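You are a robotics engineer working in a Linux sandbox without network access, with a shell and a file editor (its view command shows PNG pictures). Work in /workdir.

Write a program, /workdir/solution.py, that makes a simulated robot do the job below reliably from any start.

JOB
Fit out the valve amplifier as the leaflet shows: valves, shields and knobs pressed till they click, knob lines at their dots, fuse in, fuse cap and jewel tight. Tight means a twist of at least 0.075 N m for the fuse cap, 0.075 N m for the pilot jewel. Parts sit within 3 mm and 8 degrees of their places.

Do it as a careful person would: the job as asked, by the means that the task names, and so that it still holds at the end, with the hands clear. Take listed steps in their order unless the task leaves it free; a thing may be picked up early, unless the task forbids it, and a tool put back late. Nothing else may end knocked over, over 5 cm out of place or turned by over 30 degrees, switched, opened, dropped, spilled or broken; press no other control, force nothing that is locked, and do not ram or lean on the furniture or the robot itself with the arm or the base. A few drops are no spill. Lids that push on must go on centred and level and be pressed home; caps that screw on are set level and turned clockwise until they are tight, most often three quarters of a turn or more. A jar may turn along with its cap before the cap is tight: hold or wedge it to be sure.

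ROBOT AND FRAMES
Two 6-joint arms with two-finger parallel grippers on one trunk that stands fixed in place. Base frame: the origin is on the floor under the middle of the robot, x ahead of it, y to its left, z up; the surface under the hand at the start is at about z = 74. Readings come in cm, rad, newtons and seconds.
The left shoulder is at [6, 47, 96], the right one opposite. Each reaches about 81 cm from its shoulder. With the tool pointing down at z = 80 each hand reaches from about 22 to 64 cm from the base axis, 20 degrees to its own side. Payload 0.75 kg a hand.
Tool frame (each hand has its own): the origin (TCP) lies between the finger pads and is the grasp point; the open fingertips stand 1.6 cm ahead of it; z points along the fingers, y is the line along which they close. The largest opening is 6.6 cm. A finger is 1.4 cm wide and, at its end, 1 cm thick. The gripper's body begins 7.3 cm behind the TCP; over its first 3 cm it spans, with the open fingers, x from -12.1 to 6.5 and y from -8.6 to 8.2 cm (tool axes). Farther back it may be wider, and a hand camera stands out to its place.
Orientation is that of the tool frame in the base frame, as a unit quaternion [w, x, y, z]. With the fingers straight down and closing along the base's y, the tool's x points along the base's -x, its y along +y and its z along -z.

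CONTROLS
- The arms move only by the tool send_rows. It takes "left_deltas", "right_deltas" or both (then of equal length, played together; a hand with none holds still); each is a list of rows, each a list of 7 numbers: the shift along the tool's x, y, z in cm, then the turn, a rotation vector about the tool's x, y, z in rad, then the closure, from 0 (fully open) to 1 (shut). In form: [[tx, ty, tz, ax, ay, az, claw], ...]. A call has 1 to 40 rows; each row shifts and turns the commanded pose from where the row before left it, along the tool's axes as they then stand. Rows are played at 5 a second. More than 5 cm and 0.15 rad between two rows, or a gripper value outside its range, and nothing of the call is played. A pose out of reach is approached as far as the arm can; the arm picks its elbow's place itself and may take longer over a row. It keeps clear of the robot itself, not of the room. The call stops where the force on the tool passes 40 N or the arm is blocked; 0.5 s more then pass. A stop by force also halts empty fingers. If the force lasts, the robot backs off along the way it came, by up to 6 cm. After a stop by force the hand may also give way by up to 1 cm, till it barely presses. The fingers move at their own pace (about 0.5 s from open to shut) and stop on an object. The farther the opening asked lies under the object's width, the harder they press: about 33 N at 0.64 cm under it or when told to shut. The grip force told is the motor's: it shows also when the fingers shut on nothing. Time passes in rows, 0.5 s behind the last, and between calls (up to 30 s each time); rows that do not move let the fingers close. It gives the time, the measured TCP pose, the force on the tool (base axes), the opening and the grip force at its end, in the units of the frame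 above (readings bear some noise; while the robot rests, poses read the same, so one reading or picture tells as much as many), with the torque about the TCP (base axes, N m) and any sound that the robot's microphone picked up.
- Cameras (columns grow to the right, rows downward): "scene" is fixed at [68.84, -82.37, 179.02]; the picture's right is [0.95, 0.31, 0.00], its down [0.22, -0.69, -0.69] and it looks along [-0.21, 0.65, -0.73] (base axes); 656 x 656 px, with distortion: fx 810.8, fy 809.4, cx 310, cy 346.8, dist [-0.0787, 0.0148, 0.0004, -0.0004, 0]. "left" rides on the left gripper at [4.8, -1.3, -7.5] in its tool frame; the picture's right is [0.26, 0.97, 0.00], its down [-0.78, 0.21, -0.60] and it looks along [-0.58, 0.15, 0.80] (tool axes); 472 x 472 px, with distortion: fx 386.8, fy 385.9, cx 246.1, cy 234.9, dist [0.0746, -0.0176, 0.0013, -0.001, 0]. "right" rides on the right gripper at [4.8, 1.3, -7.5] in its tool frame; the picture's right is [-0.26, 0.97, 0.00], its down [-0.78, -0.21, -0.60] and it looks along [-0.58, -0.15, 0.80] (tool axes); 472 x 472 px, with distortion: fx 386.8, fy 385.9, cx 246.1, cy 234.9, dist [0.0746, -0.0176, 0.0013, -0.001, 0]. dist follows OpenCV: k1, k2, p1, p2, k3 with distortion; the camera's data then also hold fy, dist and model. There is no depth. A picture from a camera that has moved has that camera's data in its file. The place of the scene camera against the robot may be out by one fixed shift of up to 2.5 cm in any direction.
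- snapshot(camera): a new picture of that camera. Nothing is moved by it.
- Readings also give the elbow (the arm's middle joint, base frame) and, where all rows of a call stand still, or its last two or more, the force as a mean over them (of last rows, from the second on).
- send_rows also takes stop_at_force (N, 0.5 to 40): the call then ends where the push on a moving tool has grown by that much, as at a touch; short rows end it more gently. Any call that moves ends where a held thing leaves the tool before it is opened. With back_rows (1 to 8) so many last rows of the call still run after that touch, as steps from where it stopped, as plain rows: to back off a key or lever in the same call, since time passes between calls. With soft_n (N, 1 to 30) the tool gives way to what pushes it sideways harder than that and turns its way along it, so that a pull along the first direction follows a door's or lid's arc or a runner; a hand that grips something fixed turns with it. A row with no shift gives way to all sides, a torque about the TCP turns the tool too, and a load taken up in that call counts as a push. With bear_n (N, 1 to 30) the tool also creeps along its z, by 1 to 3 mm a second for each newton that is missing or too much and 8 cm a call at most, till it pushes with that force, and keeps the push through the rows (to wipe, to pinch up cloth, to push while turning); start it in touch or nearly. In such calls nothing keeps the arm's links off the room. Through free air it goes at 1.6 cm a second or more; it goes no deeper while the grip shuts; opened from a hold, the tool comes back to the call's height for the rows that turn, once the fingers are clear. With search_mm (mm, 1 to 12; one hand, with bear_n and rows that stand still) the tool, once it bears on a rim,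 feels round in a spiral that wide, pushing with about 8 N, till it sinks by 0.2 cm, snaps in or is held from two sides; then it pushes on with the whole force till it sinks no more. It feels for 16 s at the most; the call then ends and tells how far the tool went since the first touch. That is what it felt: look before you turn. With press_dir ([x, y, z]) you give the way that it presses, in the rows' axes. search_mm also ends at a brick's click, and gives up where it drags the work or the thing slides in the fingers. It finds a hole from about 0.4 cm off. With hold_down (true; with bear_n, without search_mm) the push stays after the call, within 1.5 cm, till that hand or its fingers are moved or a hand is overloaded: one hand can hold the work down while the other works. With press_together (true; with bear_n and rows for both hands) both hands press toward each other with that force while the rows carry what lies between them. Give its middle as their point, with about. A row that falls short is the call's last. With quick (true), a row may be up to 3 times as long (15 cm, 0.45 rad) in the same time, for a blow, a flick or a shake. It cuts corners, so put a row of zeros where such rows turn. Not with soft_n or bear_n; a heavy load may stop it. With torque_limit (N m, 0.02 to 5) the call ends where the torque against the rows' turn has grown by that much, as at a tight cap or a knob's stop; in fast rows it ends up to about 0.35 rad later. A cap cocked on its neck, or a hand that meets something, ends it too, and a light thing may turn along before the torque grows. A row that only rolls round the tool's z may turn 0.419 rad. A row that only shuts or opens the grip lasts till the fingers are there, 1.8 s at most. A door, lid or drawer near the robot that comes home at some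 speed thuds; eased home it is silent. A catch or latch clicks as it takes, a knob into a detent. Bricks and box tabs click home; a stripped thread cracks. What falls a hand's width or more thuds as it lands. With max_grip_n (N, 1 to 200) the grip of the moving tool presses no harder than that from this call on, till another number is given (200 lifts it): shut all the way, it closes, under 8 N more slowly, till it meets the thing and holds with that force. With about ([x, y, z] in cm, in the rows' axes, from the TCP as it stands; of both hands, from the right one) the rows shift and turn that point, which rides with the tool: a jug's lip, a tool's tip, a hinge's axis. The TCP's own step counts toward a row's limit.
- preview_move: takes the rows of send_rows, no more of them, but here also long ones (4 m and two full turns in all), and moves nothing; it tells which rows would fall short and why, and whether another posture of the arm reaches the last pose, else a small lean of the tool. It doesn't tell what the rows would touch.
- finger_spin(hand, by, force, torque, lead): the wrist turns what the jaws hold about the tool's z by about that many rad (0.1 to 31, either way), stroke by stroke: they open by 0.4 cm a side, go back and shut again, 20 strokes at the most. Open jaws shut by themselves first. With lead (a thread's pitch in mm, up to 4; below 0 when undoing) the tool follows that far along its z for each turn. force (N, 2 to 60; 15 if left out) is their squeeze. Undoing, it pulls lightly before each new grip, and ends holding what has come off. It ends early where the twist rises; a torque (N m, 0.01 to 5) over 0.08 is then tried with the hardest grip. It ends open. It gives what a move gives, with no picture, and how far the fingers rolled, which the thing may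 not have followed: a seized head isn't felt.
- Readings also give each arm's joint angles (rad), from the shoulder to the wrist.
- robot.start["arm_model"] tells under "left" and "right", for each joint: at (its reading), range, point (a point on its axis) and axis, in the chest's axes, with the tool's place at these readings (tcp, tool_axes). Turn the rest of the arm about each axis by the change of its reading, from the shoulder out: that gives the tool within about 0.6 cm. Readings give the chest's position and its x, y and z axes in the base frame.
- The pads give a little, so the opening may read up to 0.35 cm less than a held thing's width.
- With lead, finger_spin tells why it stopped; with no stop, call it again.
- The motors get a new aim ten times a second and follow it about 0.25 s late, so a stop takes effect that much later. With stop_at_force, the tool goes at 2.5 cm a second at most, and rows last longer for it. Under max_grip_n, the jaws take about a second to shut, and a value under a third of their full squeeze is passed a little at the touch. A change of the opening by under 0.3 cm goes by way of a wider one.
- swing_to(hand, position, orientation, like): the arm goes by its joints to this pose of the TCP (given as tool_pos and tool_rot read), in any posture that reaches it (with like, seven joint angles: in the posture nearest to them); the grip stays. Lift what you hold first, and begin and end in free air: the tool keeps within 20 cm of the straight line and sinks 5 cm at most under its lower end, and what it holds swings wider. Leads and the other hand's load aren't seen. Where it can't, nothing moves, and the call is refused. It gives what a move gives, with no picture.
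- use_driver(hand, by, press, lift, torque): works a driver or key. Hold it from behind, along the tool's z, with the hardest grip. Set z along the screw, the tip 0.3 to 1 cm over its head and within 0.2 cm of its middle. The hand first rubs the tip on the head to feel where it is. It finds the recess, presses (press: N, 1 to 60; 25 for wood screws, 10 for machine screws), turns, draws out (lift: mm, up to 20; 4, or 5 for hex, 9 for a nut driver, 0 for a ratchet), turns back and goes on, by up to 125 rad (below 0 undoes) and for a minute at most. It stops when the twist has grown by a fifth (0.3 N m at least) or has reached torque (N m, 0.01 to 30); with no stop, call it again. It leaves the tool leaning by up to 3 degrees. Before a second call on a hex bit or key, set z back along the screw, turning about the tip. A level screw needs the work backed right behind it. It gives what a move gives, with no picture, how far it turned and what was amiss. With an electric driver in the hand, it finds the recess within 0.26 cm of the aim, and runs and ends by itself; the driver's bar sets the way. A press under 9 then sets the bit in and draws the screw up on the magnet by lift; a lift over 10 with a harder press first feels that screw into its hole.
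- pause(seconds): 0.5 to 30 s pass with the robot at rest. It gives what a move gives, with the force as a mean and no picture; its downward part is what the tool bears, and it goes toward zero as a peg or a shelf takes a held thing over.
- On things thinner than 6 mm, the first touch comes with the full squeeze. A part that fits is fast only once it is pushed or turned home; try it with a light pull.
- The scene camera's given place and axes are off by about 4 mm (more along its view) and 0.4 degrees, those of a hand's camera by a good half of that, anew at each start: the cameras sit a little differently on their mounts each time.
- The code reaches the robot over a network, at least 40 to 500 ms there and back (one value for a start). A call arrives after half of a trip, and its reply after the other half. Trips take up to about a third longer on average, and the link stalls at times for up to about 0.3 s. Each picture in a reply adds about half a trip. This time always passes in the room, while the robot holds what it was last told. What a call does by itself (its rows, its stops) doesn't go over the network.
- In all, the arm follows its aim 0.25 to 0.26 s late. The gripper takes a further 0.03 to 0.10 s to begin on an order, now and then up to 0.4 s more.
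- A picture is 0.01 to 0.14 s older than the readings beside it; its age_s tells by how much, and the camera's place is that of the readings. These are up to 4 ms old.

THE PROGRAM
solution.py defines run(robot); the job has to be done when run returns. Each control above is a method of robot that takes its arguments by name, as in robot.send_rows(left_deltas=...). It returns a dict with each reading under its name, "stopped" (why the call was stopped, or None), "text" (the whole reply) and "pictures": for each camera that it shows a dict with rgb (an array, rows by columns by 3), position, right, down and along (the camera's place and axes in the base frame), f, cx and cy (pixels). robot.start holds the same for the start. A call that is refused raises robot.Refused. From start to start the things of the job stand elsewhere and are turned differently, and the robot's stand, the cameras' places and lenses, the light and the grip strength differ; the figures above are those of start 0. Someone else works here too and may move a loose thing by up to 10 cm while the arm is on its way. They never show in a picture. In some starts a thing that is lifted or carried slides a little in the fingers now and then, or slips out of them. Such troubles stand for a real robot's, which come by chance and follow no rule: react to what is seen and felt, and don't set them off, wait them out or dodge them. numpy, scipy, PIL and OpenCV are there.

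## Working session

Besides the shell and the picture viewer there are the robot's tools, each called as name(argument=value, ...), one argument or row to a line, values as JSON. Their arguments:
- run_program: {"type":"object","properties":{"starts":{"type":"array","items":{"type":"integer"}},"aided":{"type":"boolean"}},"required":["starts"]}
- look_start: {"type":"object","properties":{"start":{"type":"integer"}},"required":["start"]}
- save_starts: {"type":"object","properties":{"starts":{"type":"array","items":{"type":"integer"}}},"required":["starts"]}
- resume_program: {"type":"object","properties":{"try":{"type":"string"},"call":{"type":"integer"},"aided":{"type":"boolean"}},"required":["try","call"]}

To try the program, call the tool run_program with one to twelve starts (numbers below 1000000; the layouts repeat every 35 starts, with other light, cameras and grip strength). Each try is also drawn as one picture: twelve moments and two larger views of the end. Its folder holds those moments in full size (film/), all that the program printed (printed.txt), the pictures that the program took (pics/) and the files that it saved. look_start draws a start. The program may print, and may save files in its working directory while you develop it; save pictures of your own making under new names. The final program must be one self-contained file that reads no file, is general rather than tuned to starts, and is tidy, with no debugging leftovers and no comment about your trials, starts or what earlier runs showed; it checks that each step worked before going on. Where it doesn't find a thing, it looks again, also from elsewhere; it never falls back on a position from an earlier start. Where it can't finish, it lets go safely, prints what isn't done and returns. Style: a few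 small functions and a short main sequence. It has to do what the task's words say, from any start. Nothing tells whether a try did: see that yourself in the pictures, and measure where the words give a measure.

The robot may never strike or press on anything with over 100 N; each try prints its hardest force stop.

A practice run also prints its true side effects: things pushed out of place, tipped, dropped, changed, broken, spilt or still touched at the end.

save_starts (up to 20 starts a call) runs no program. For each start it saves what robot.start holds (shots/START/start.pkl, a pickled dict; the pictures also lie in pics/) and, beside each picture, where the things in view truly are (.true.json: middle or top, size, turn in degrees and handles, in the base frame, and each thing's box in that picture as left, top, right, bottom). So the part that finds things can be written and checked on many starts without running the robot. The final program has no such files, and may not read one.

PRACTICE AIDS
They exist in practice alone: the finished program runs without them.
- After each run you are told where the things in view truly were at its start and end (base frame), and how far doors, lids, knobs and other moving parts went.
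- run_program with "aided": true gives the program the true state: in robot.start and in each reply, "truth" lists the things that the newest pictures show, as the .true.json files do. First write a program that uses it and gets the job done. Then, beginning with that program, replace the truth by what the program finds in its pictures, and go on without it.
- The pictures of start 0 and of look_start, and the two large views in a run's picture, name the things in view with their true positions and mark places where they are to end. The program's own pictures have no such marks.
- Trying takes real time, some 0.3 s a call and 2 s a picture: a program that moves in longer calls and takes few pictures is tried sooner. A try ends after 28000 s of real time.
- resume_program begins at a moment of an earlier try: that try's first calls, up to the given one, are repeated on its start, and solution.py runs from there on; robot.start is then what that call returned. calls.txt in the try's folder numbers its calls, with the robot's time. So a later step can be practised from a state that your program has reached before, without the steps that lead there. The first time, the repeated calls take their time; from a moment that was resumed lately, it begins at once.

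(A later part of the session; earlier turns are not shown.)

```bash
cd /workdir; cat src/g_see.py src/h_find.py
```

```text
# ---------------------------------------------------------------- finding shapes in pictures

def in_sight(view, points, solids):
    """Which points the view shows, with neither fingers nor solids in front of them."""
    rays = view.pose[:3, 3] - points
    probes = points + rays / norm(rays, axis=1)[:, None] * np.r_[0.1, 0.8:16:1.2][:, None, None]
    return view.shows(points) & (clearance(solids, probes, 0.1) > -0.15).all(0)


def fit(shape, pose, views, frame, spread, solids=(), rounds=3):
    """Move a shape about a frame, within spread (cm, rad), till its edges meet those seen; gives pose and score."""
    spread, rng, moved = np.array(spread, float), np.random.default_rng(0), np.zeros(6)
    for k in range(rounds):
        now, width = frame @ step(moved) @ inv(frame) @ pose, spread * 0.45 ** k
        slopes, profiles, offsets = [], [], np.arange(-60, 61) * 0.5 * (2 if k == 0 else 1)
        for view in views:
            points, ways = shape.edges(now, view.pose[:3, 3])
            seen = in_sight(view, points, solids)
            points, (uv, normal, way) = points[seen], view.across(points[seen], ways[seen])
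            nudges = [place(frame @ step(moved + d) @ inv(step(moved)) @ inv(frame), points) for d in np.eye(6) * 1e-3]
            slopes.append(((view.pixels(np.array(nudges)) - uv) * normal).sum(-1).T * 1e3)
            u, v = np.moveaxis(uv[:, None] + offsets[:, None] * normal[:, None], -1, 0)
            profiles.append(map_coordinates(view.edges, [way[:, None] + 0 * u, v, u], np.float32, order=1) / 255)
        slopes, profiles = np.concatenate(slopes) / (offsets[1] - offsets[0]), np.concatenate(profiles)
        if len(profiles) < 12:
            return pose, 0.0
        best, rows = np.zeros(6), np.arange(len(profiles))
        for scale in (1.0, 0.5, 0.25):
            blur = max(0.6, 0.12 * scale * np.median(norm(slopes * width, axis=1)))
            smooth = gaussian_filter1d(profiles, blur)
            tries = best + np.r_[np.zeros((1, 6)), rng.normal(size=(250, 6))] * width * scale
            scores = smooth[rows, np.clip(np.rint(tries @ slopes.T).astype(int) + 60, 0, 120)].mean(1)
            ranks = np.argsort(scores * np.exp(-0.01 * (((moved + tries) / (spread + 1e-9)) ** 2).sum(1)))
            best = tries[ranks[-1]] if scale > 0.25 else tries[ranks[-4:]].mean(0)
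        moved += best
    score = profiles[rows, np.clip(np.rint(slopes @ best).astype(int) + 60, 0, 120)].sum() / (len(rows) + 10)
    return frame @ step(moved) @ inv(frame) @ pose, float(score)


def scan(shape, poses, shifts, views, solids=()):
    """How well the widened edges of the views suit a shape at each of some poses under each of some shifts."""
    scores = np.zeros((len(poses), len(shifts)))
    for view in views:
        for score, pose in zip(scores, poses):
            points, ways = shape.edges(pose, view.pose[:3, 3])
            seen = np.flatnonzero(in_sight(view, points, solids))
            few = seen[::1 + len(seen) // 80]
            hits = view.sample(view.coarse, points[few] + shifts[:, None], view.across(points[few], ways[few])[2])
            score += hits.sum(1) / (len(few) + 10) / 128
    return scores / len(views)


def apart(shape, poses, others):
    """How far the end of a shape that moves most is shifted from one pose to another."""
    return norm(place(poses - others, [[0, 0, 0], [0, 0, shape.height]]), axis=-1).max(-1)


def best_few(shape, poses, scores, count):
    """The poses with the highest scores that differ clearly from each other."""
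    for _ in range(count):
        best = poses[np.unravel_index(scores.argmax(), scores.shape)]
        scores = np.where(apart(shape, poses, best) < 0.5, -9, scores)
        yield best


def find_chassis(world):
    """Look about till the chassis shows, with its labels where they belong."""
    rig, views = world.rig, []
    for spot in [(58, -15), (56, -6), (58, -26), (64, -15), (48, -15)]:
        for view in filter(None, [look_at(world, np.array([*spot, PLATE]), 34, views, ['right'])]):
            views.append(view)
            guess, rig.x[24:] = rig.x[24:].copy(), find_board(view, redness(view.rgb), plate_pattern(3), PLATE, 3, spot)[1]
            if rig.learn(view, True):
                return views
            rig.x[24:] = guess
    raise Trouble('the chassis was not found')


def calibrate(world, hand, count):
    """Look at the labels from ever other sides till so many pictures have shown them well."""
    views = []
    for x, distance in [(-5, 28), (3, 24), (-4, 20), (5, 20), (-6, 26), (0, 22), (-8, 24), (-6, 30), (-7, 26), (-3, 30)]:
        x, distance = (min(x, -5), max(distance, 24)) if hand == 'left' else (x, distance)
        views += filter(None, [look_at(world, (world.rig.chassis() @ shift(x, -3))[:3, 3], distance, views[-4:], [hand], True)])
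        if sum(view.labels > 0 for view in views) == count:
            return [view for view in views if view.labels]
    raise Trouble(f'the {hand} camera does not make out the labels on the chassis')


# ---------------------------------------------------------------- the survey of the bench

def fit_board(views, images, pose, face, half, spread, solids):
    """Slide and turn a rectangle on the table till it holds what is bright in the images, and only that."""
    rng, best = np.random.default_rng(0), np.zeros(3)
    along = np.linspace(-0.95, 0.95, 14)
    rim = np.r_[grid(along, [-1, 1], [0]), grid([-1, 1], along, [0])]
    for k in range(9):
        band = (abs(rim) == 1) * rim * max(0.25, 2.5 * 0.7 ** k)
        points = place(face, np.r_[rim * [*half, 0] - band, rim * [*half, 0] + band])
        tries = best + np.r_[np.zeros((1, 3)), rng.normal(size=(300, 3))] * spread * 0.65 ** k
        score, spots = 0, place(pose @ shift(*tries.T[:2]) @ turn('z', tries[:, 2]), points)
        for view, image in zip(views, images):
            seen = view.sample(view.free, spots) & in_sight(view, spots[0], solids)
            inside, outside = np.split(np.where(seen, view.sample(image, spots), np.nan), 2, axis=1)
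            score = score + np.nansum(inside - outside, 1)
        best = tries[np.argsort(score)[-3:]].mean(0)
    return pose @ shift(*best[:2]) @ turn('z', best[2])


def tint(view, warm, cool, low, high):
    """How much one colour channel outweighs another."""
    warm, cool = np.float32(view.rgb[..., warm]), np.float32(view.rgb[..., cool])
    return np.clip((warm - cool) / (warm + cool + 40), low, high)


def find_furniture(world, views):
    solids, guess = world.furniture()[1:4], world.rig.chassis() @ shift(-26.5, 4.5, RACK_TOP - PLATE)
    world.rack = fit_board(views, [tint(view, 1, 2, 0.03, 0.16) for view in views], guess, shift(), RACK_HALF,
                           [1.5, 4, 0.1], solids)
    world.table = world.rack
    world.leaflet = fit_board(views, [tint(view, 0, 1, -0.06, 0.05) for view in views],
                              world.rack @ shift(19, 9.5, TABLE - RACK_TOP), LEAFLET_FACE, LEAFLET_HALF, [2, 1.2, 0.05], solids)


def support(world, points):
    """The height of what a thing would rest on at these places."""
    on_rack = (abs(place(inv(world.rack), points)[..., :2]) < np.add(RACK_HALF, 0.6)).all(-1)
    on_plate = (abs(place(inv(world.rig.chassis()), points)[..., :2]) < (14, 9)).all(-1)
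    return np.where(on_plate, PLATE, np.where(on_rack, RACK_TOP, TABLE))


def hole_distance(world, points):
    holes = place(world.rack, [(x, y, 0) for _, xs, y, _ in RACK_HOLES for x in xs])
    return norm((points[..., None, :] - holes)[..., :2], axis=-1).min(-1)


def table_margin(world, points):
    """How far inside the table's edges points lie."""
    x, y, _ = np.moveaxis(place(inv(world.table), points), -1, 0)
    return np.minimum(np.minimum(y + 22, 31 - y), np.minimum(0.65 * x + 0.76 * y + 20, x + 27))


def bench(world, spacing):
    """Places on the table, the rack and the chassis where a loose part may be."""
    spots = place(world.table, grid(np.arange(-26, 44, spacing), np.arange(-22, 30, spacing), [0]))
    spots = spots[table_margin(world, spots) > 0]
    spots[:, 2] = support(world, spots)
    chassis_x, leaflet_x = (place(inv(frame), spots)[:, 0] for frame in (world.rig.chassis(), world.leaflet))
    return spots[(clearance(world.furniture(), spots + UP) > 0.5) & ((leaflet_x < -0.5) | (spots[:, 2] == PLATE)) & (chassis_x < 14)]


def resting(kind, tilt, yaw):
    """The pose of a part that stands, lies or stands on its head at the origin."""
    shape = SHAPES[kind]
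    lift = shape.thickness / 2 if tilt == 90 else shape.height / 2
    return turn('z', yaw) @ shift(z=lift) @ turn('y', tilt * DEG) @ shift(z=-shape.height / 2)


def sightings(world, views, spots):
    solids = world.furniture()
    return np.array([in_sight(view, spots + UP, solids) & (norm(spots - view.pose[:3, 3], axis=1) < 42) for view in views])


def busy_tiles(world, views, spots):
    """The places that show edges in most views, tile by tile, with the views that show them."""
    busy, free = (np.array([view.sample(getattr(view, name), spots + UP) for view in views]) for name in ('busy', 'free'))
    spots = spots[((busy & free).sum(0) >= np.maximum(2, 0.6 * free.sum(0)))
                  & (clearance([part.solid for part in world.parts], spots + UP) > 0.6)]
    spots = spots[hole_distance(world, spots) > 1.2]
    tiles, numbers = [], spots // [6, 6, 1] @ [1, 100, 10000]
    for tile in (spots[numbers == number] for number in np.unique(numbers)):
        seen = sightings(world, views, tile)
        best = np.argsort(0.005 * norm([view.pose[:3, 3] - tile[0] for view in views], axis=1) - seen.mean(1))[:6]
        tiles.append((tile, [(views[i], seen[i]) for i in best if seen[i].any()]))
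    return [tile for tile in tiles if len(tile[1]) >= 2]


def sweep(kind, tilt, tiles, views, count):
    """The parts of a kind, at a tilt, whose edges would best match those in the pictures."""
    shape, found, parts = SHAPES[kind], [], []
    for yaw in np.arange(0, 360, 20 if shape.height > 4 else 30) * DEG if tilt == 90 else [0]:
        rest = resting(kind, tilt, yaw)
        for spots, sights in tiles:
            middle, total, weight = spots.mean(0), 0, 0.7
            for view, seen in sights:
                points, ways = shape.edges(shift(*middle) @ rest, view.pose[:3, 3])
                points, ways = points[::1 + len(points) // 50], ways[::1 + len(points) // 50]
                hits = view.sample(view.coarse, points + (spots - middle)[:, None], view.across(points, ways)[2])
                total, weight = total + seen * hits.mean(1), weight + seen
            score = total / weight / 128
            for _ in range(3):
                best = score.argmax()
                found.append((score[best], spots[best], rest))
                score[norm(spots - spots[best], axis=1) < 1.8] = -9
    half = shift(z=shape.height / 2)
    for score, spot, rest in sorted(found, key=lambda f: -f[0]):
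        part = Part(kind, shift(*spot) @ rest)
        if len(parts) < 20 and all(norm(part.middle - other.middle) > 1.8 for _, other in parts):
            parts += [(score, part)] + [(score, Part(kind, part.pose @ half @ turn('x', np.pi) @ inv(half)))] * (tilt == 90)
    parts.sort(key=lambda pair: -pair[0] - 0.6 * paint(pair[1], nearest(views, pair[1].middle, 4), []))
    return [part for _, part in parts[:count * (1 + (tilt == 90))]]


def colours(part, views, solids, height, depth):
    """Brightness, brownness and redness of the side that a part shows, at a height and a depth under its skin."""
    angle, height = grid(np.arange(16) * np.pi / 8, height + np.array([-0.3, 0, 0.3])).T
    circle, found = np.c_[np.cos(angle), np.sin(angle), 0 * angle], []
    skin = place(part.pose, (1 - depth) * part.shape.radius_at(height)[:, None] * circle + height[:, None] * UP)
    for view in views:
        facing = circle @ unit(place(inv(part.pose), [view.pose[:3, 3]])[0])
        seen = in_sight(view, skin, solids) & ((facing > max(0.15, 0.6 * facing.max())) | (depth > 0.5))
        if seen.sum() > 2:
            red, green, blue = view.sample(view.rgb, skin[seen]).T + 6.0
            around = view.sample(view.rgb, skin.mean(0) + (part.shape.radius + 1.2) * circle)[:, 2] + 6.0
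            rosy = 1 - 3 * green / (red + green + blue)
            found.append((np.median(blue) / np.median(around), np.median(rosy + (red - green) / (red + green)),
                          np.percentile(rosy, 75)))
    return np.median(found, 0) if found else (0.4, 0.135, 0.1)


def paint(part, views, solids):
    """How well a part's colours suit its kind, as a bonus or a penalty for its score."""
    if part.kind in BIG:
        brown = colours(part, views, solids, 2.4, 0.03)[1]
        part.look = 0, brown  #DBG
        return np.clip((brown - 0.135) * (2 if part.kind == 'rectifier' else -2), -0.12, 0.04)
    bright, _, red = colours(part, views, solids, {'knob': 1.2, 'cap': 1.2, 'jewel': 1.7}.get(part.kind, 2.0), 0.7)
    if part.kind in ('knob', 'cap'):
        bright = colours(part, views, solids, 1.0, 0.05)[0]
    part.look = bright, red  #DBG
    bonus = {'cap': 0.38 - bright, 'jewel': red - 0.15}.get(part.kind, min(bright - 0.4, 0.15 - red, 0.0))
    return np.clip(bonus, -0.15, 0.04)


def nearest(views, point, count):
    return sorted((view for view in views if view.shows(point[None])[0]), key=lambda view: norm(view.pose[:3, 3] - point))[:count]


def knob_line(view, pose):
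    """The angle from a knob's y axis to the line on its top, and how clear the line is."""
    grey = np.log(view.flat(np.float32(view.rgb).mean(2), pose @ shift(z=1.74), 1.6, 1.6, 40) + 5)
    dark = cv2.morphologyEx(cv2.GaussianBlur(grey, (0, 0), 1), cv2.MORPH_BLACKHAT, cv2.getStructuringElement(2, (19, 19)))
    along, across = np.linspace(0.2, 0.82, 12), np.linspace(-0.2, 0.2, 21)

    def strips(frames, across):
        x, y, _ = np.moveaxis(place(frames, grid(across, along, [0])), -1, 0) * 40 + 64
        return map_coordinates(dark, [y, x], order=1).reshape(-1, len(along))

    angle, offset = grid(np.arange(-180, 180, 4) * DEG, np.arange(-5, 6) * 0.05).T
    clear = np.percentile(strips(turn('z', angle) @ shift(offset), [0]), 30, axis=1) * (1 - abs(offset))
    frame = turn('z', angle[clear.argmax()]) @ shift(offset[clear.argmax()])
    for _ in range(2):
        weights = np.maximum(strips(frame, across) - 0.4 * clear.max(), 1e-6)
        slope, start = np.polyfit(along, across @ weights / weights.sum(0), 1)
        frame = frame @ shift(start) @ turn('z', -slope)
    return np.arctan2(frame[1, 0], frame[0, 0]), clear.max() * (unit(place(inv(pose), [view.pose[:3, 3]])[0])[2] > 0.3)


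def refit(world, part, views, spread=0.3):
    """Bring a resting part's pose into line with the pictures; tells how sure they make it."""
    views, solids = nearest(views, part.middle, 6), world.solids(part)
    if not views:
        return 0.0
    swing = part.lying * spread / part.shape.height ** 0.5
    part.pose, score = fit(part.shape, part.pose, views, shift(*part.middle), [spread, spread, 0.08, 0, 0, swing], solids)
    if part.kind == 'knob' and part.pose[2, 2] > 0.5:
        line, clear = max((knob_line(view, part.pose) for view in views), key=lambda found: found[1])
        part.pose = part.pose @ turn('z', line * (clear > 0.2))
    unusual = part.pose[2, 2] < 0.5 and part.kind not in (*BIG, 'knob')
    return score + paint(part, views, solids) - 0.06 * unusual + 0.05 * (hole_distance(world, part.pose[:3, 3]) < 0.5)


def recapture(world, part, views, reach):
    """Find a resting part anew, within reach of its place and turned any way; tells how sure that is."""
    before, ground, short = part.pose, part.middle * [1, 1, 0] + support(world, part.middle) * UP, part.shape.height < 2.5
    yaws = np.arange(0, 2 * np.pi, 0.5 / part.shape.height)
    ways = [(90, yaw) for yaw in yaws if short or part.lying] + [(0, 0), (180, 0)] * short
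    poses = np.array([before] + [shift(*ground) @ resting(part.kind, *way) for way in ways])
    shifts = grid(*[np.arange(-reach, reach, 0.13)] * 2, [0])
    scores = scan(part.shape, poses, shifts, views, world.solids(part)) - 0.015 * norm(shifts, axis=1)
    found = []
    for part.pose in [before, *best_few(part.shape, shift(*shifts.T) @ poses[:, None], scores, 3)]:
        score = refit(world, part, views, 0.15)
        found.append((score - 0.02 * min(apart(part.shape, part.pose, before), 2.5), score, -len(found), part.pose))
    _, score, _, part.pose = max(found)
    return score


def follow_rack(world, views, point):
    """Move the rack and the parts on it to where the views show those of them that are near a point."""
    riders = [part for part in world.parts if part.pose is not None and support(world, part.middle) == RACK_TOP]
    near = [part for part in riders if norm(part.middle - point) < 10]
    x, y, yaw = grid(*[np.arange(-10, 11) * 0.15] * 2, np.arange(-4, 5) * 0.02).T
    moves = shift(*point) @ shift(x, y) @ turn('z', yaw) @ shift(*-point)
    score = sum(scan(part.shape, [part.pose], place(moves, [part.middle])[:, 0] - part.middle, views, world.solids(part))[0]
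                for part in near) - 0.1 * np.hypot(x, y) - 1.5 * abs(yaw)
    if len(near) > 1 and score.max() > score[len(score) // 2] + 0.15:
        LOG('rack', len(near), '%.2f %.2f' % (score.max(), score[len(score) // 2]), x[score.argmax()].round(2), y[score.argmax()].round(2), yaw[score.argmax()].round(2))  #DBG
        world.rack = moves[score.argmax()] @ world.rack
        for part in riders:
            part.pose = moves[score.argmax()] @ part.pose


def missing(world):
    """How many parts of each kind are still to be found; a big valve may turn out to be of either kind."""
    counts = Counter(seat.kind for seat in SEATS)
    counts.subtract(part.kind for part in world.parts)
    counts['rectifier'] = counts['power'] = counts['rectifier'] + counts['power']
    return +counts


def sort_valves(world, views):
    """Tell the rectifier, with its taller glass and browner base, from the power valves."""
    valves = [part for part in world.parts if part.kind in BIG and not part.seat]
    leads, poses = [], []
    for part in valves:
        scores, found = [], part.pose
        for kind in BIG:
            part.kind, part.pose = kind, found
            scores.append(refit(world, part, views))
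            poses.append(part.pose)
        leads.append(scores[0] - scores[1])
    LOG('leads', np.round(leads, 2))  #DBG
    for i, part in enumerate(valves):
        choice = int(len(valves) < 3 or i != np.argmax(leads))
        part.kind, part.pose = BIG[choice], poses[2 * i + choice]


def find_parts(world, views, spots):
    """Add to the world those of its missing parts that the views show at these places, the surest first."""
    def wanted(part):
        axis = place(part.pose, np.linspace([0, 0, 0], [0, 0, part.shape.height], 5))
        others = [cylinder(p.pose, p.shape.thickness / 2, p.shape.height) for p in world.parts]
        ghosts = [ghost for ghost in world.ghosts if ghost.kind == part.kind and apart(part.shape, ghost.pose, part.pose) < 1]
        return part.kind in missing(world) and not ghosts and clearance(others, axis).min() > 0.3 * part.shape.thickness

    candidates = [Part(kind, world.rack @ shift(x, y, -depth)) for kind, xs, y, depth in RACK_HOLES for x in xs]
    for tilts, enough, later in (([0], 0.3, BIG), ([], 0.28, ()), ([180, 90], 0.19, ())):
        tiles = busy_tiles(world, views, spots) if tilts and missing(world) else []
        candidates += [part for kind, count in missing(world).items() for tilt in tilts
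                       if tilt != 180 or kind in ('knob', 'cap') for part in sweep(kind, tilt, tiles, views, count + 3)]
        scored = sorted(((refit(world, part, views), part) for part in filter(wanted, candidates)), key=lambda pair: -pair[0])
        candidates = [part for score, part in scored if score > 0.08]
        for score, part in scored:
            if score > enough and part.kind not in later and wanted(part):
                part.score = score  #DBG
                world.parts.append(part)
        world.scored = scored or world.scored  #DBG
    if not set(BIG) & set(missing(world)):
        sort_valves(world, views)


def survey(world, spots, distance, views=()):
    """Look at these places till each has been seen from three sides, and find the missing parts there."""
    views, marks, tried = list(views), spots[::97], 0.0
    while missing(world):
        seen = sightings(world, views, marks) if views else np.zeros((0, len(marks)), bool)
        want = np.maximum(3 - seen.sum(0) - tried, 0)
        near = norm(marks - marks[:, None], axis=-1) < 9
        best = (near @ want).argmax()
        if near[best] @ want < 4:
            return find_parts(world, views, spots)
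        tried = tried + 0.6 * near[best]
        views += filter(None, [look_at(world, marks[best] + UP, distance, [v for v, s in zip(views, seen[:, best]) if s])])
```

```bash
cd /workdir; cat src/i_plan.py src/j_hand.py
```

```text
# ---------------------------------------------------------------- choosing grasps

GRIP_HEIGHTS = {'rectifier': (2.2, 3.9, 5.0, 6.3, 7.6), 'power': (2.2, 4.2, 5.2, 6.2), 'preamp': (3.0, 3.9),
                'shield': (3.4, 4.4, 5.3), 'fuse': (2.65,), 'cap': (1.25,), 'jewel': (0.9,), 'knob': (1.15,)}
SLANTS, ANGLES = np.arange(-180, 180, 7.5) * DEG, np.arange(0, 360, 15) * DEG
YAWS, SKEWS = turn('z', ANGLES), np.array([0, -20, 20, -40, 40]) * DEG
STROKE, BACK, LIFT = 60 * DEG, 4.5, 2.0
SQUAT = ('knob',)  # these fall onto their feet when let go leaning


def open_width(part, seated=False):
    return part.shape.thickness + (1.5 if part.kind in TURNED else 0.5 if seated and part.kind in BIG else 1.0)


def all_holds(kind):
    """A part's pose in the tool frame, for each way to hold it across its axis."""
    height, slant = grid(GRIP_HEIGHTS[kind], SLANTS).T
    return PAD @ turn('y', slant - np.pi) @ shift(z=-height)


def approaches(world, part, pose, holds):
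    """Tool poses for each hold at each yaw about the part's axis, and how unwelcome they are.

    A fallen part may be met a little too high, to spare the fingertips, or askew: the fingers swing it into line."""
    tools = pose @ YAWS @ inv(holds)[:, None]
    if pose[2, 2] > 0.5:
        return tools, np.zeros(tools.shape[:2])
    tips = hand_points(open_width(part))[0][:36]
    skews = SKEWS if pose is part.pose and part.lying and part.kind in BIG else [0.0]
    lowest = (tools[..., 2, :3] @ tips.T + tools[..., 2, 3:]).min(-1)
    rise = np.clip(support(world, pose[None, :3, 3]) + 0.2 - lowest, 0, 0.35 - 0.25 * pose[2, 2])
    pads = shift(*np.moveaxis((tools @ PAD)[..., :3, 3], -1, 0))
    return (np.hstack([shift(z=rise) @ pads @ turn('z', skew) @ inv(pads) @ tools for skew in skews]),
            np.hstack([3 * rise + 6 * abs(skew) for skew in skews]))


def grasp_costs(world, arm, part, pose, holds, exact=True, seated=False):
    """The cost of each approach to a part at a pose; exact minds all obstacles rather than the table alone."""
    (tools, cost), opening = approaches(world, part, pose, holds), open_width(part, seated)
    tilt = np.arccos(np.clip(-tools[..., 2, 2], -1, 1))
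    delicate = seated * (1.0 + (part.kind == 'shield'))
    cost += np.where(tilt < 85 * DEG, (1 + delicate) * tilt ** 2, np.inf)
    for height in (0.0, LIFT + seated * (5.0 if part.kind == 'shield' else 0.5)):
        cost[cost < np.inf] += strain(arm.joints(shift(z=height) @ tools[cost < np.inf])) / 2
    (points, need), able = hand_points(opening), cost < np.inf
    tools = tools[able]
    room = (tools[:, 2, :3] @ points.T + tools[:, 2, 3:] - TABLE - need).min(-1)
    room[room < 0] = -9

    def room_on(way, room):
        for height, back in way:
            poses, room = shift(z=height) @ tools[room > -0.3] @ shift(z=-back), room.copy()
            room[room > -0.3] = np.minimum(room[room > -0.3], world.slack(poses, opening, part))
        return room

    if exact:
        room = room_on([(0, 0), (0, 2), (0, BACK), (LIFT, 0)], room)
        upward = room_on([(4.5, 0), (8, 0), (4, BACK)], room)
        room = np.maximum(upward, room_on([(LIFT, 2), (LIFT, 5), (0, 9)], np.where(upward < 0.3, room - 0.1, -9)))
    cost[able] += np.where(room > -0.3, 5 * np.maximum(0.6 - room, 0) ** 2 + 25 * np.maximum(-room, 0), np.inf)
    if seated and part.kind in SCREWED:
        cost[able] += 10 * np.maximum(0.55 - arm.joints(tools)[:, 4], 0)
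        cost = maximum_filter1d(cost, 5, mode='wrap')
    height = (inv(holds) @ PAD)[:, None, 2, 3]
    return cost + 0.08 * delicate ** 2 * height + 1.5 * (part.kind in BIG) * (height < 3)


def relay_poses(world, part):
    """Free places, some way apart, where a part could be stood or laid between two grasps."""
    spots, poses = bench(world, 1.0), []
    solids = world.furniture() + [other.solid for other in world.parts if other is not part]
    away = norm(spots - shoulder('right'), axis=1)
    spots, away = (v[(spots[:, 2] < PLATE) & (away < 80)] for v in (spots, away))
    for tilt, yaw in [(0, 0)] + [(90, yaw) for yaw in np.arange(0, 360, 30) * DEG]:
        rest = resting(part.kind, tilt, yaw)
        axis = spots[:, None] + place(rest, np.linspace([0, 0, 0], [0, 0, part.shape.height], 4)) * [1, 1, 0]
        rim = (axis[:, :, None] + 2.0 * YAWS[::4, :3, 0]).reshape(len(spots), -1, 3)
        room = np.minimum(clearance(solids, axis + UP, 6.0).min(1) - part.shape.radius,
                          table_margin(world, axis).min(1) - 1)
        room[(support(world, rim) != spots[:, 2:]).any(1) | (hole_distance(world, axis).min(1) < 2.4)] = -9
        for _ in range(12 if tilt == 0 else 5):
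            best = np.where(room > 1.0, room - 0.1 * np.maximum(away - 62, 0), -9).argmax()
            if room[best] > 1.0:
                poses.append(shift(*spots[best]) @ rest)
            room[norm(spots - spots[best], axis=1) < 5] = -9
    return poses


def cheapest_route(world, part, stops):
    """Cost and first leg (arm, hold, next stop) of the best chain of grasps from the first stop to the second."""
    holds, arms, known = all_holds(part.kind), list(world.arms.values()), set()
    takes = np.array([[grasp_costs(world, arm, part, pose, holds, False, i == 1).min(-1) for arm in arms]
                      for i, pose in enumerate(stops)])
    may_lean = np.array([part.kind in SQUAT and i > 1 and pose[2, 2] > 0.5 for i, pose in enumerate(stops)])
    while True:
        puts = np.where(may_lean[:, None, None], np.minimum(takes, minimum_filter1d(takes, 9, mode='wrap') + 1), takes)
        legs = (takes[:, None] + puts).reshape(len(stops), len(stops), -1)
        total, after = dijkstra(legs.min(-1).T + 2.5, indices=1, return_predecessors=True)
        if total[0] == np.inf:
            return np.inf, None, None, None
        route = [0]
        while route[-1] != 1:
            route.append(after[route[-1]])
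        ways = [divmod(legs[a, b].argmin(), len(holds)) for a, b in zip(route, route[1:])]
        unsure = {(stop, hand) for i, (hand, _) in enumerate(ways) for stop in route[i:i + 2]} - known
        if not unsure:
            LOG('route',round(total[0],1),'>'.join('%s%d/%.1f%s'%(arms[h].hand[0],round(-180+7.5*(w%48)),GRIP_HEIGHTS[part.kind][w//48],'L'*int(abs(stops[b][2,2])<.5)) for (h,w),b in zip(ways,route[1:])))  #DBG
            return total[0], arms[ways[0][0]], holds[ways[0][1]], None if route[1] == 1 else stops[route[1]]
        for stop, hand in unsure:
            takes[stop, hand] = grasp_costs(world, arms[hand], part, stops[stop], holds, True, stop == 1).min(-1)
        known |= unsure


def plan(world, part, seat):
    """The cost of getting a part to a seat, and the arm, the hold and the goal (None: the seat) of its next move."""
    route = cheapest_route(world, part, [part.pose, world.seat(seat)])
    if route[0] > 7:
        route = cheapest_route(world, part, [part.pose, world.seat(seat)] + relay_poses(world, part))
    return route


def best_grasp(world, arm, part, pose, hold, seated=False, liking=0.0):
    """The tool's pose, in the frame of a part at a pose, that suits the hand best."""
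    cost = grasp_costs(world, arm, part, pose, hold[None], True, seated)[0] + liking
    if cost.min() == np.inf:
        raise Trouble(f'the hand finds no room at the {part.kind}')
    return inv(pose) @ approaches(world, part, pose, hold[None])[0][0, cost.argmin()]


def off_line(angle):
    """The cost of putting a knob on so far turned from its dot."""
    return 2.0 * (abs(wrap(angle)) > 0.1) + 0.5 * abs(wrap(angle))


def knob_hold(world, arm, part, seat):
    """The hold, and the liking for each yaw of it, that bring a standing knob to its seat with the line at the dot."""
    holds = all_holds(part.kind)
    liking = grasp_costs(world, arm, part, world.seat(seat), holds, True, True)[:, None]
    liking = (liking + off_line(ANGLES - ANGLES[:, None])).min(-1)
    best = (grasp_costs(world, arm, part, part.pose, holds) + liking).min(1).argmin()
    return holds[best], liking[best]


def pick_costs(world, part):
    return np.array([grasp_costs(world, arm, part, part.pose, all_holds(part.kind)) for arm in world.arms.values()])


def blocker(world, part):
    """The loose part that keeps the hands from a good grasp of another, if there is one."""
    bare, others = copy(world), [other for other in world.parts if other is not part and not other.seat]
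    bare.parts = [other for other in world.parts if other not in others]
    costs = pick_costs(bare, part)
    if not pick_costs(world, part).min() > costs.min() + 4:
        return None
    _, hold, yaw = np.unravel_index(costs.argmin(), costs.shape)
    tool = approaches(world, part, part.pose, all_holds(part.kind))[0][hold, yaw]
    points = place(shift(z=np.arange(4) * 2) @ tool, hand_points(open_width(part))[0])
    return min(others, key=lambda other: clearance([other.solid], points).min())


def plan_aside(world, part, keep_clear):
    """The arm, the hold and the place for moving a part well away from a point, if that can be done."""
    stops = [pose for pose in relay_poses(world, part) if norm(pose[:3, 3] - keep_clear) > 20]
    holds, options = all_holds(part.kind), []
    for arm, takes in zip(world.arms.values(), pick_costs(world, part).min(-1)):
        for stop in [pose for pose in stops if (pose[2, 2] < 0.5) == part.lying][:8]:
            costs = takes + grasp_costs(world, arm, part, stop, holds).min(-1)
            options.append((costs.min(), -len(options), arm, holds[costs.argmin()], stop))
    return min(options)[2:] if options and min(options)[0] < 12 else None


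# ---------------------------------------------------------------- picking up and setting down

def lose(world, part, where):
    world.parts.remove(part)
    world.lost_at = where


def locate(world, arm, part):
    """Look closely at a loose part from several sides and bring its pose up to date; tells how far it was off."""
    before, views = part.pose, []
    for count, enough in ((2, 0.27), (2, 0.2)):
        for _ in range(count):
            view = look_at(world, part.middle, 19, views, [arm.hand]) or look_at(world, part.middle, 19, views)
            views += filter(None, [view])
        part.pose = before if len(views) > 2 else part.pose
        if views:
            follow_rack(world, views, part.middle)
            score = recapture(world, part, views, 2.0)
            LOG('locate %.2f %.1f' % (score, apart(part.shape, part.pose, before)), miss(world, part))  #DBG
            if score > enough:
                return apart(part.shape, part.pose, before)
    part.pose = before
    world.ghosts.append(part)
    lose(world, part, part.middle)
    raise Trouble(f'the {part.kind} is no longer where it was')


def sight(world, arm, part, tool):
    """Hover before a grasp and trim the part's pose by the hand's own picture; False if that doesn't show it there."""
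    travel(world, arm, tool @ shift(z=-BACK), open_width(part))
    views, other, solids = [arm.look().moved(arm.pose @ arm.rig.eye(arm.hand))], copy(part), world.solids(part)
    spread = [0.15, 0.15, 0.1, 0, 0, 0.05 * part.lying / part.shape.height ** 0.5]
    pose, score = fit(part.shape, part.pose, views, shift(*part.middle), spread, solids)
    shifts = grid(*[np.arange(-25, 26) * 0.1] * 2, [0])
    scores = scan(part.shape, [pose], shifts, views, solids)[0]
    lead = scores.max() - scores[norm(shifts, axis=1) < 0.35].max()
    LOG('sight %.2f lead %.2f' % (score, lead), ((pose - part.pose)[:3, 3] * 10).round(), miss(world, part, pose))  #DBG
    if score > 0.15 and lead < 0.08:
        part.pose = pose
    return part.pose is pose


def gripped(tool, pose):
    """The pose, in the tool frame, that a part takes as the fingers shut on it."""
    hold = inv(tool) @ pose
    foot, axis = hold[:3, 3], hold[:3, 2]
    touch = foot + axis * (axis @ (PAD[:3, 3] - foot))
    swing = step(np.r_[0, 0, 0, np.cross(axis, unit(axis * [1, 0, 1]))])
    return shift(*touch * [1, 0, 1]) @ swing @ shift(*-touch) @ hold


def close_in(arm, tool):
    """Bring the open fingers about a part."""
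    if arm.reach(tool) > 0.4:
        arm.line(tool @ shift(z=-BACK))
        raise Trouble('the hand did not get to its place')


def pick(world, arm, part, hold, liking=0.0):
    grasp = best_grasp(world, arm, part, part.pose, hold, liking=liking)
    if not sight(world, arm, part, part.pose @ grasp):
        if locate(world, arm, part) > 0.6:
            raise Trouble(f'the {part.kind} has moved')
        grasp = best_grasp(world, arm, part, part.pose, hold, liking=liking)
        sight(world, arm, part, part.pose @ grasp)
    close_in(arm, part.pose @ grasp)
    start = arm.pose
    arm.grip(max_grip_n=200)
    LOG('grip', arm.opening, 'skew %d'%(np.arcsin((inv(start)@part.pose)[1,2])/DEG), (gap(part.pose @ grasp, start)[:3] * 10).round(), (gap(start, arm.pose)[:3] * 10).round())  #DBG
    arm.part, arm.hold, arm.views = part, gripped(arm.pose, part.pose), []
    if not arm.holding:
        let_go(arm)
        raise Trouble(f'the fingers missed the {part.kind}')
    part.pose = None
    if not arm.line(shift(z=LIFT) @ arm.pose, 0.6):
        raise Trouble(f'the {part.kind} did not come up')
    arm.look()


def let_go(arm):
    """Open the fingers and draw them back from their part."""
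    arm.grip(open_width(arm.part, arm.part.seat))
    arm.part = None
    arm.line(arm.pose @ shift(z=-BACK))


def slip(poses, hold):
    """How unlikely it is that a part has slipped and swung in the fingers from one hold to others."""
    moved = inv(inv(hold) @ PAD) @ inv(poses) @ PAD
    x, y, z = np.moveaxis((inv(poses) @ PAD - inv(hold) @ PAD)[..., :3, 3], -1, 0)
    swing = norm((poses - hold)[..., :3, 2], axis=-1)
    return 0.018 * np.log1p((x * x + y * y) / 0.2 ** 2 + (z / 0.35) ** 2 + (swing / 0.08) ** 2)


def measure_hold(arm):
    """Correct the hold by the last pictures, in which the part stays while all else moves; tells by how much."""
    if not arm.holding:
        raise Trouble(f'the {arm.part.kind} slipped out of the fingers')
    shape, before = arm.part.shape, arm.hold
    views = [view.moved(arm.rig.eye(arm.hand)) for view in arm.views]
    swung = PAD @ turn('y', np.arange(-1.0, 1.01, min(0.1, 0.3 / shape.height))) @ inv(PAD) @ before
    shifts = grid(np.arange(-16, 17) * 0.1, [0], np.arange(-16, 17) * 0.1)
    poses = shift(*shifts.T) @ swung[:, None]
    x, y, z = np.moveaxis((inv(poses) @ PAD)[..., :3, 3], -1, 0)
    scores = scan(shape, swung, shifts, views) - slip(poses, before)
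    scores[(np.hypot(x, y) > 1.2) | (z < -0.5) | (z > shape.height + 0.7)] = -9
    found = [fit(shape, pose, views, PAD, [0.12, 0.03, 0.12, 0, 0.025, 0]) for pose in (before, *best_few(shape, poses, scores, 3))]
    arm.hold, score = max(found, key=lambda f: f[1] - slip(f[0], before))
    LOG('hold %.2f/%.2f' % (score, found[0][1]), (gap(PAD, arm.hold@inv(before)@PAD) * [10, 10, 10, 57, 57, 57])[[0,2,4]].round(), miss(world, arm.part, arm.views[-1].pose @ inv(views[0].pose) @ arm.hold, True), 'L%d'%arm.views[-1].labels)  #DBG
    if arm.part.kind == 'knob':
        line, clear = max((knob_line(view, arm.hold) for view in views), key=lambda found: found[1])
        LOG('line %d %.2f' % (line / DEG, clear))  #DBG
        arm.hold = arm.hold @ turn('z', line * (clear > 0.2))
    return max(apart(shape, arm.hold, before), 3 * norm(gap(before, arm.hold)[3:]))


def hover(world, arm, choose, height):
    """Carry the part above the pose that choose finds for its hold; gives the tool pose that takes it there."""
    for _ in range(4):
        pose = choose()
        top = way_out(world, arm, shift(z=height) @ pose @ inv(arm.hold), arm.opening)[-1]
        travel(world, arm, top)
        arm.look()
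        if measure_hold(arm) < 0.6:
            go(world, arm, shift(z=height) @ pose @ inv(arm.hold))
            view = arm.look()
            if measure_hold(arm) < 0.6:
                return arm.pose @ arm.rig.eye(arm.hand) @ inv(view.pose) @ pose @ inv(arm.hold)
    raise Trouble(f'the {arm.part.kind} does not stay still in the fingers')


def lower(arm, tool, rim, gentle, firm):
    """Feel the way down to a pose, pushing gently at a rim that high above it and firmly once past that.

    Gives how far the foot of the held part ends from its place."""
    for _ in range(3):
        way = arm.miss(shift(z=rim) @ tool)
        if way[2] < -0.12:
            arm.nudge(np.maximum(way, -0.25))
    start, miss, force = arm.pose, -arm.miss(tool), 0.0
    lead, top = arm.lag(arm.q, np.arange(6) == 1), miss[2]
    for _ in range(30):
        height = miss[2]
        q = arm.joints(shift(z=height - top - 0.25) @ start)
        moved = arm.send([q + lead + arm.push(np.maximum(force - 3 * Arm.SUPPLE, 0))])
        miss = -arm.miss(tool)
        LOG('  f', force, (miss * 10).round(1), 'F', np.round(arm.reply[arm.hand + '_contact_force']), arm.heard)  #DBG
        force += 3.0 * (height - miss[2] < 0.1)
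        if not moved or arm.clicked or force > np.interp(rim - miss[2], [0.05, 0.3], [gentle, firm]) or (
                norm(miss[:2]) > 0.7 or miss[2] < -0.5):
            break
    arm.send([arm.q + lead])
    return miss


def set_down(world, arm, poses):
    """Put the held part down at the best of these poses, leaning if the hand has no room otherwise."""
    part, leans, chosen = arm.part, np.arange(-30, 31, 7.5) * DEG, []

    def choose():
        holds = PAD @ turn('y', leans) @ inv(PAD) @ arm.hold
        costs = np.array([grasp_costs(world, arm, part, pose, holds) for pose in poses])
        costs += (3 if part.kind in SQUAT else 40) * abs(leans)[:, None]
        if costs.min() == np.inf:
            raise Trouble(f'the hand finds no room to put down the {part.kind}')
        spot, lean, yaw = np.unravel_index(costs.argmin(), costs.shape)
        chosen.append(poses[spot] @ YAWS[yaw])
        leaning = chosen[-1] @ inv(holds[lean]) @ arm.hold
        level, lowest = (place(T @ inv(arm.hold), load_points(arm))[:, 2].min() for T in (chosen[-1], leaning))
        LOG('down', place(inv(world.rack), chosen[-1][None, :3, 3])[0].round(), 'lean %d' % (leans[lean] / DEG))  #DBG
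        return shift(z=level - lowest) @ leaning

    tool = hover(world, arm, choose, LIFT)
    arm.reach(shift(z=0.5) @ tool, 0.2)
    arm.heard = ''
    lower(arm, tool, 0.0, 3, 3)
    part.pose = shift(*(arm.pose @ arm.hold - chosen[-1])[:2, 3]) @ chosen[-1]
    let_go(arm)


def empty_hands(world):
    """Set down what a hand still holds, and note what has fallen out of one."""
    for arm in world.arms.values():
        arm.send([], 2)
        if arm.holding and not arm.part.seat:
            set_down(world, arm, relay_poses(world, arm.part))
        elif arm.part is not None:
            if not arm.part.seat:
                lose(world, arm.part, arm.pose[:3, 3])
            let_go(arm)
```

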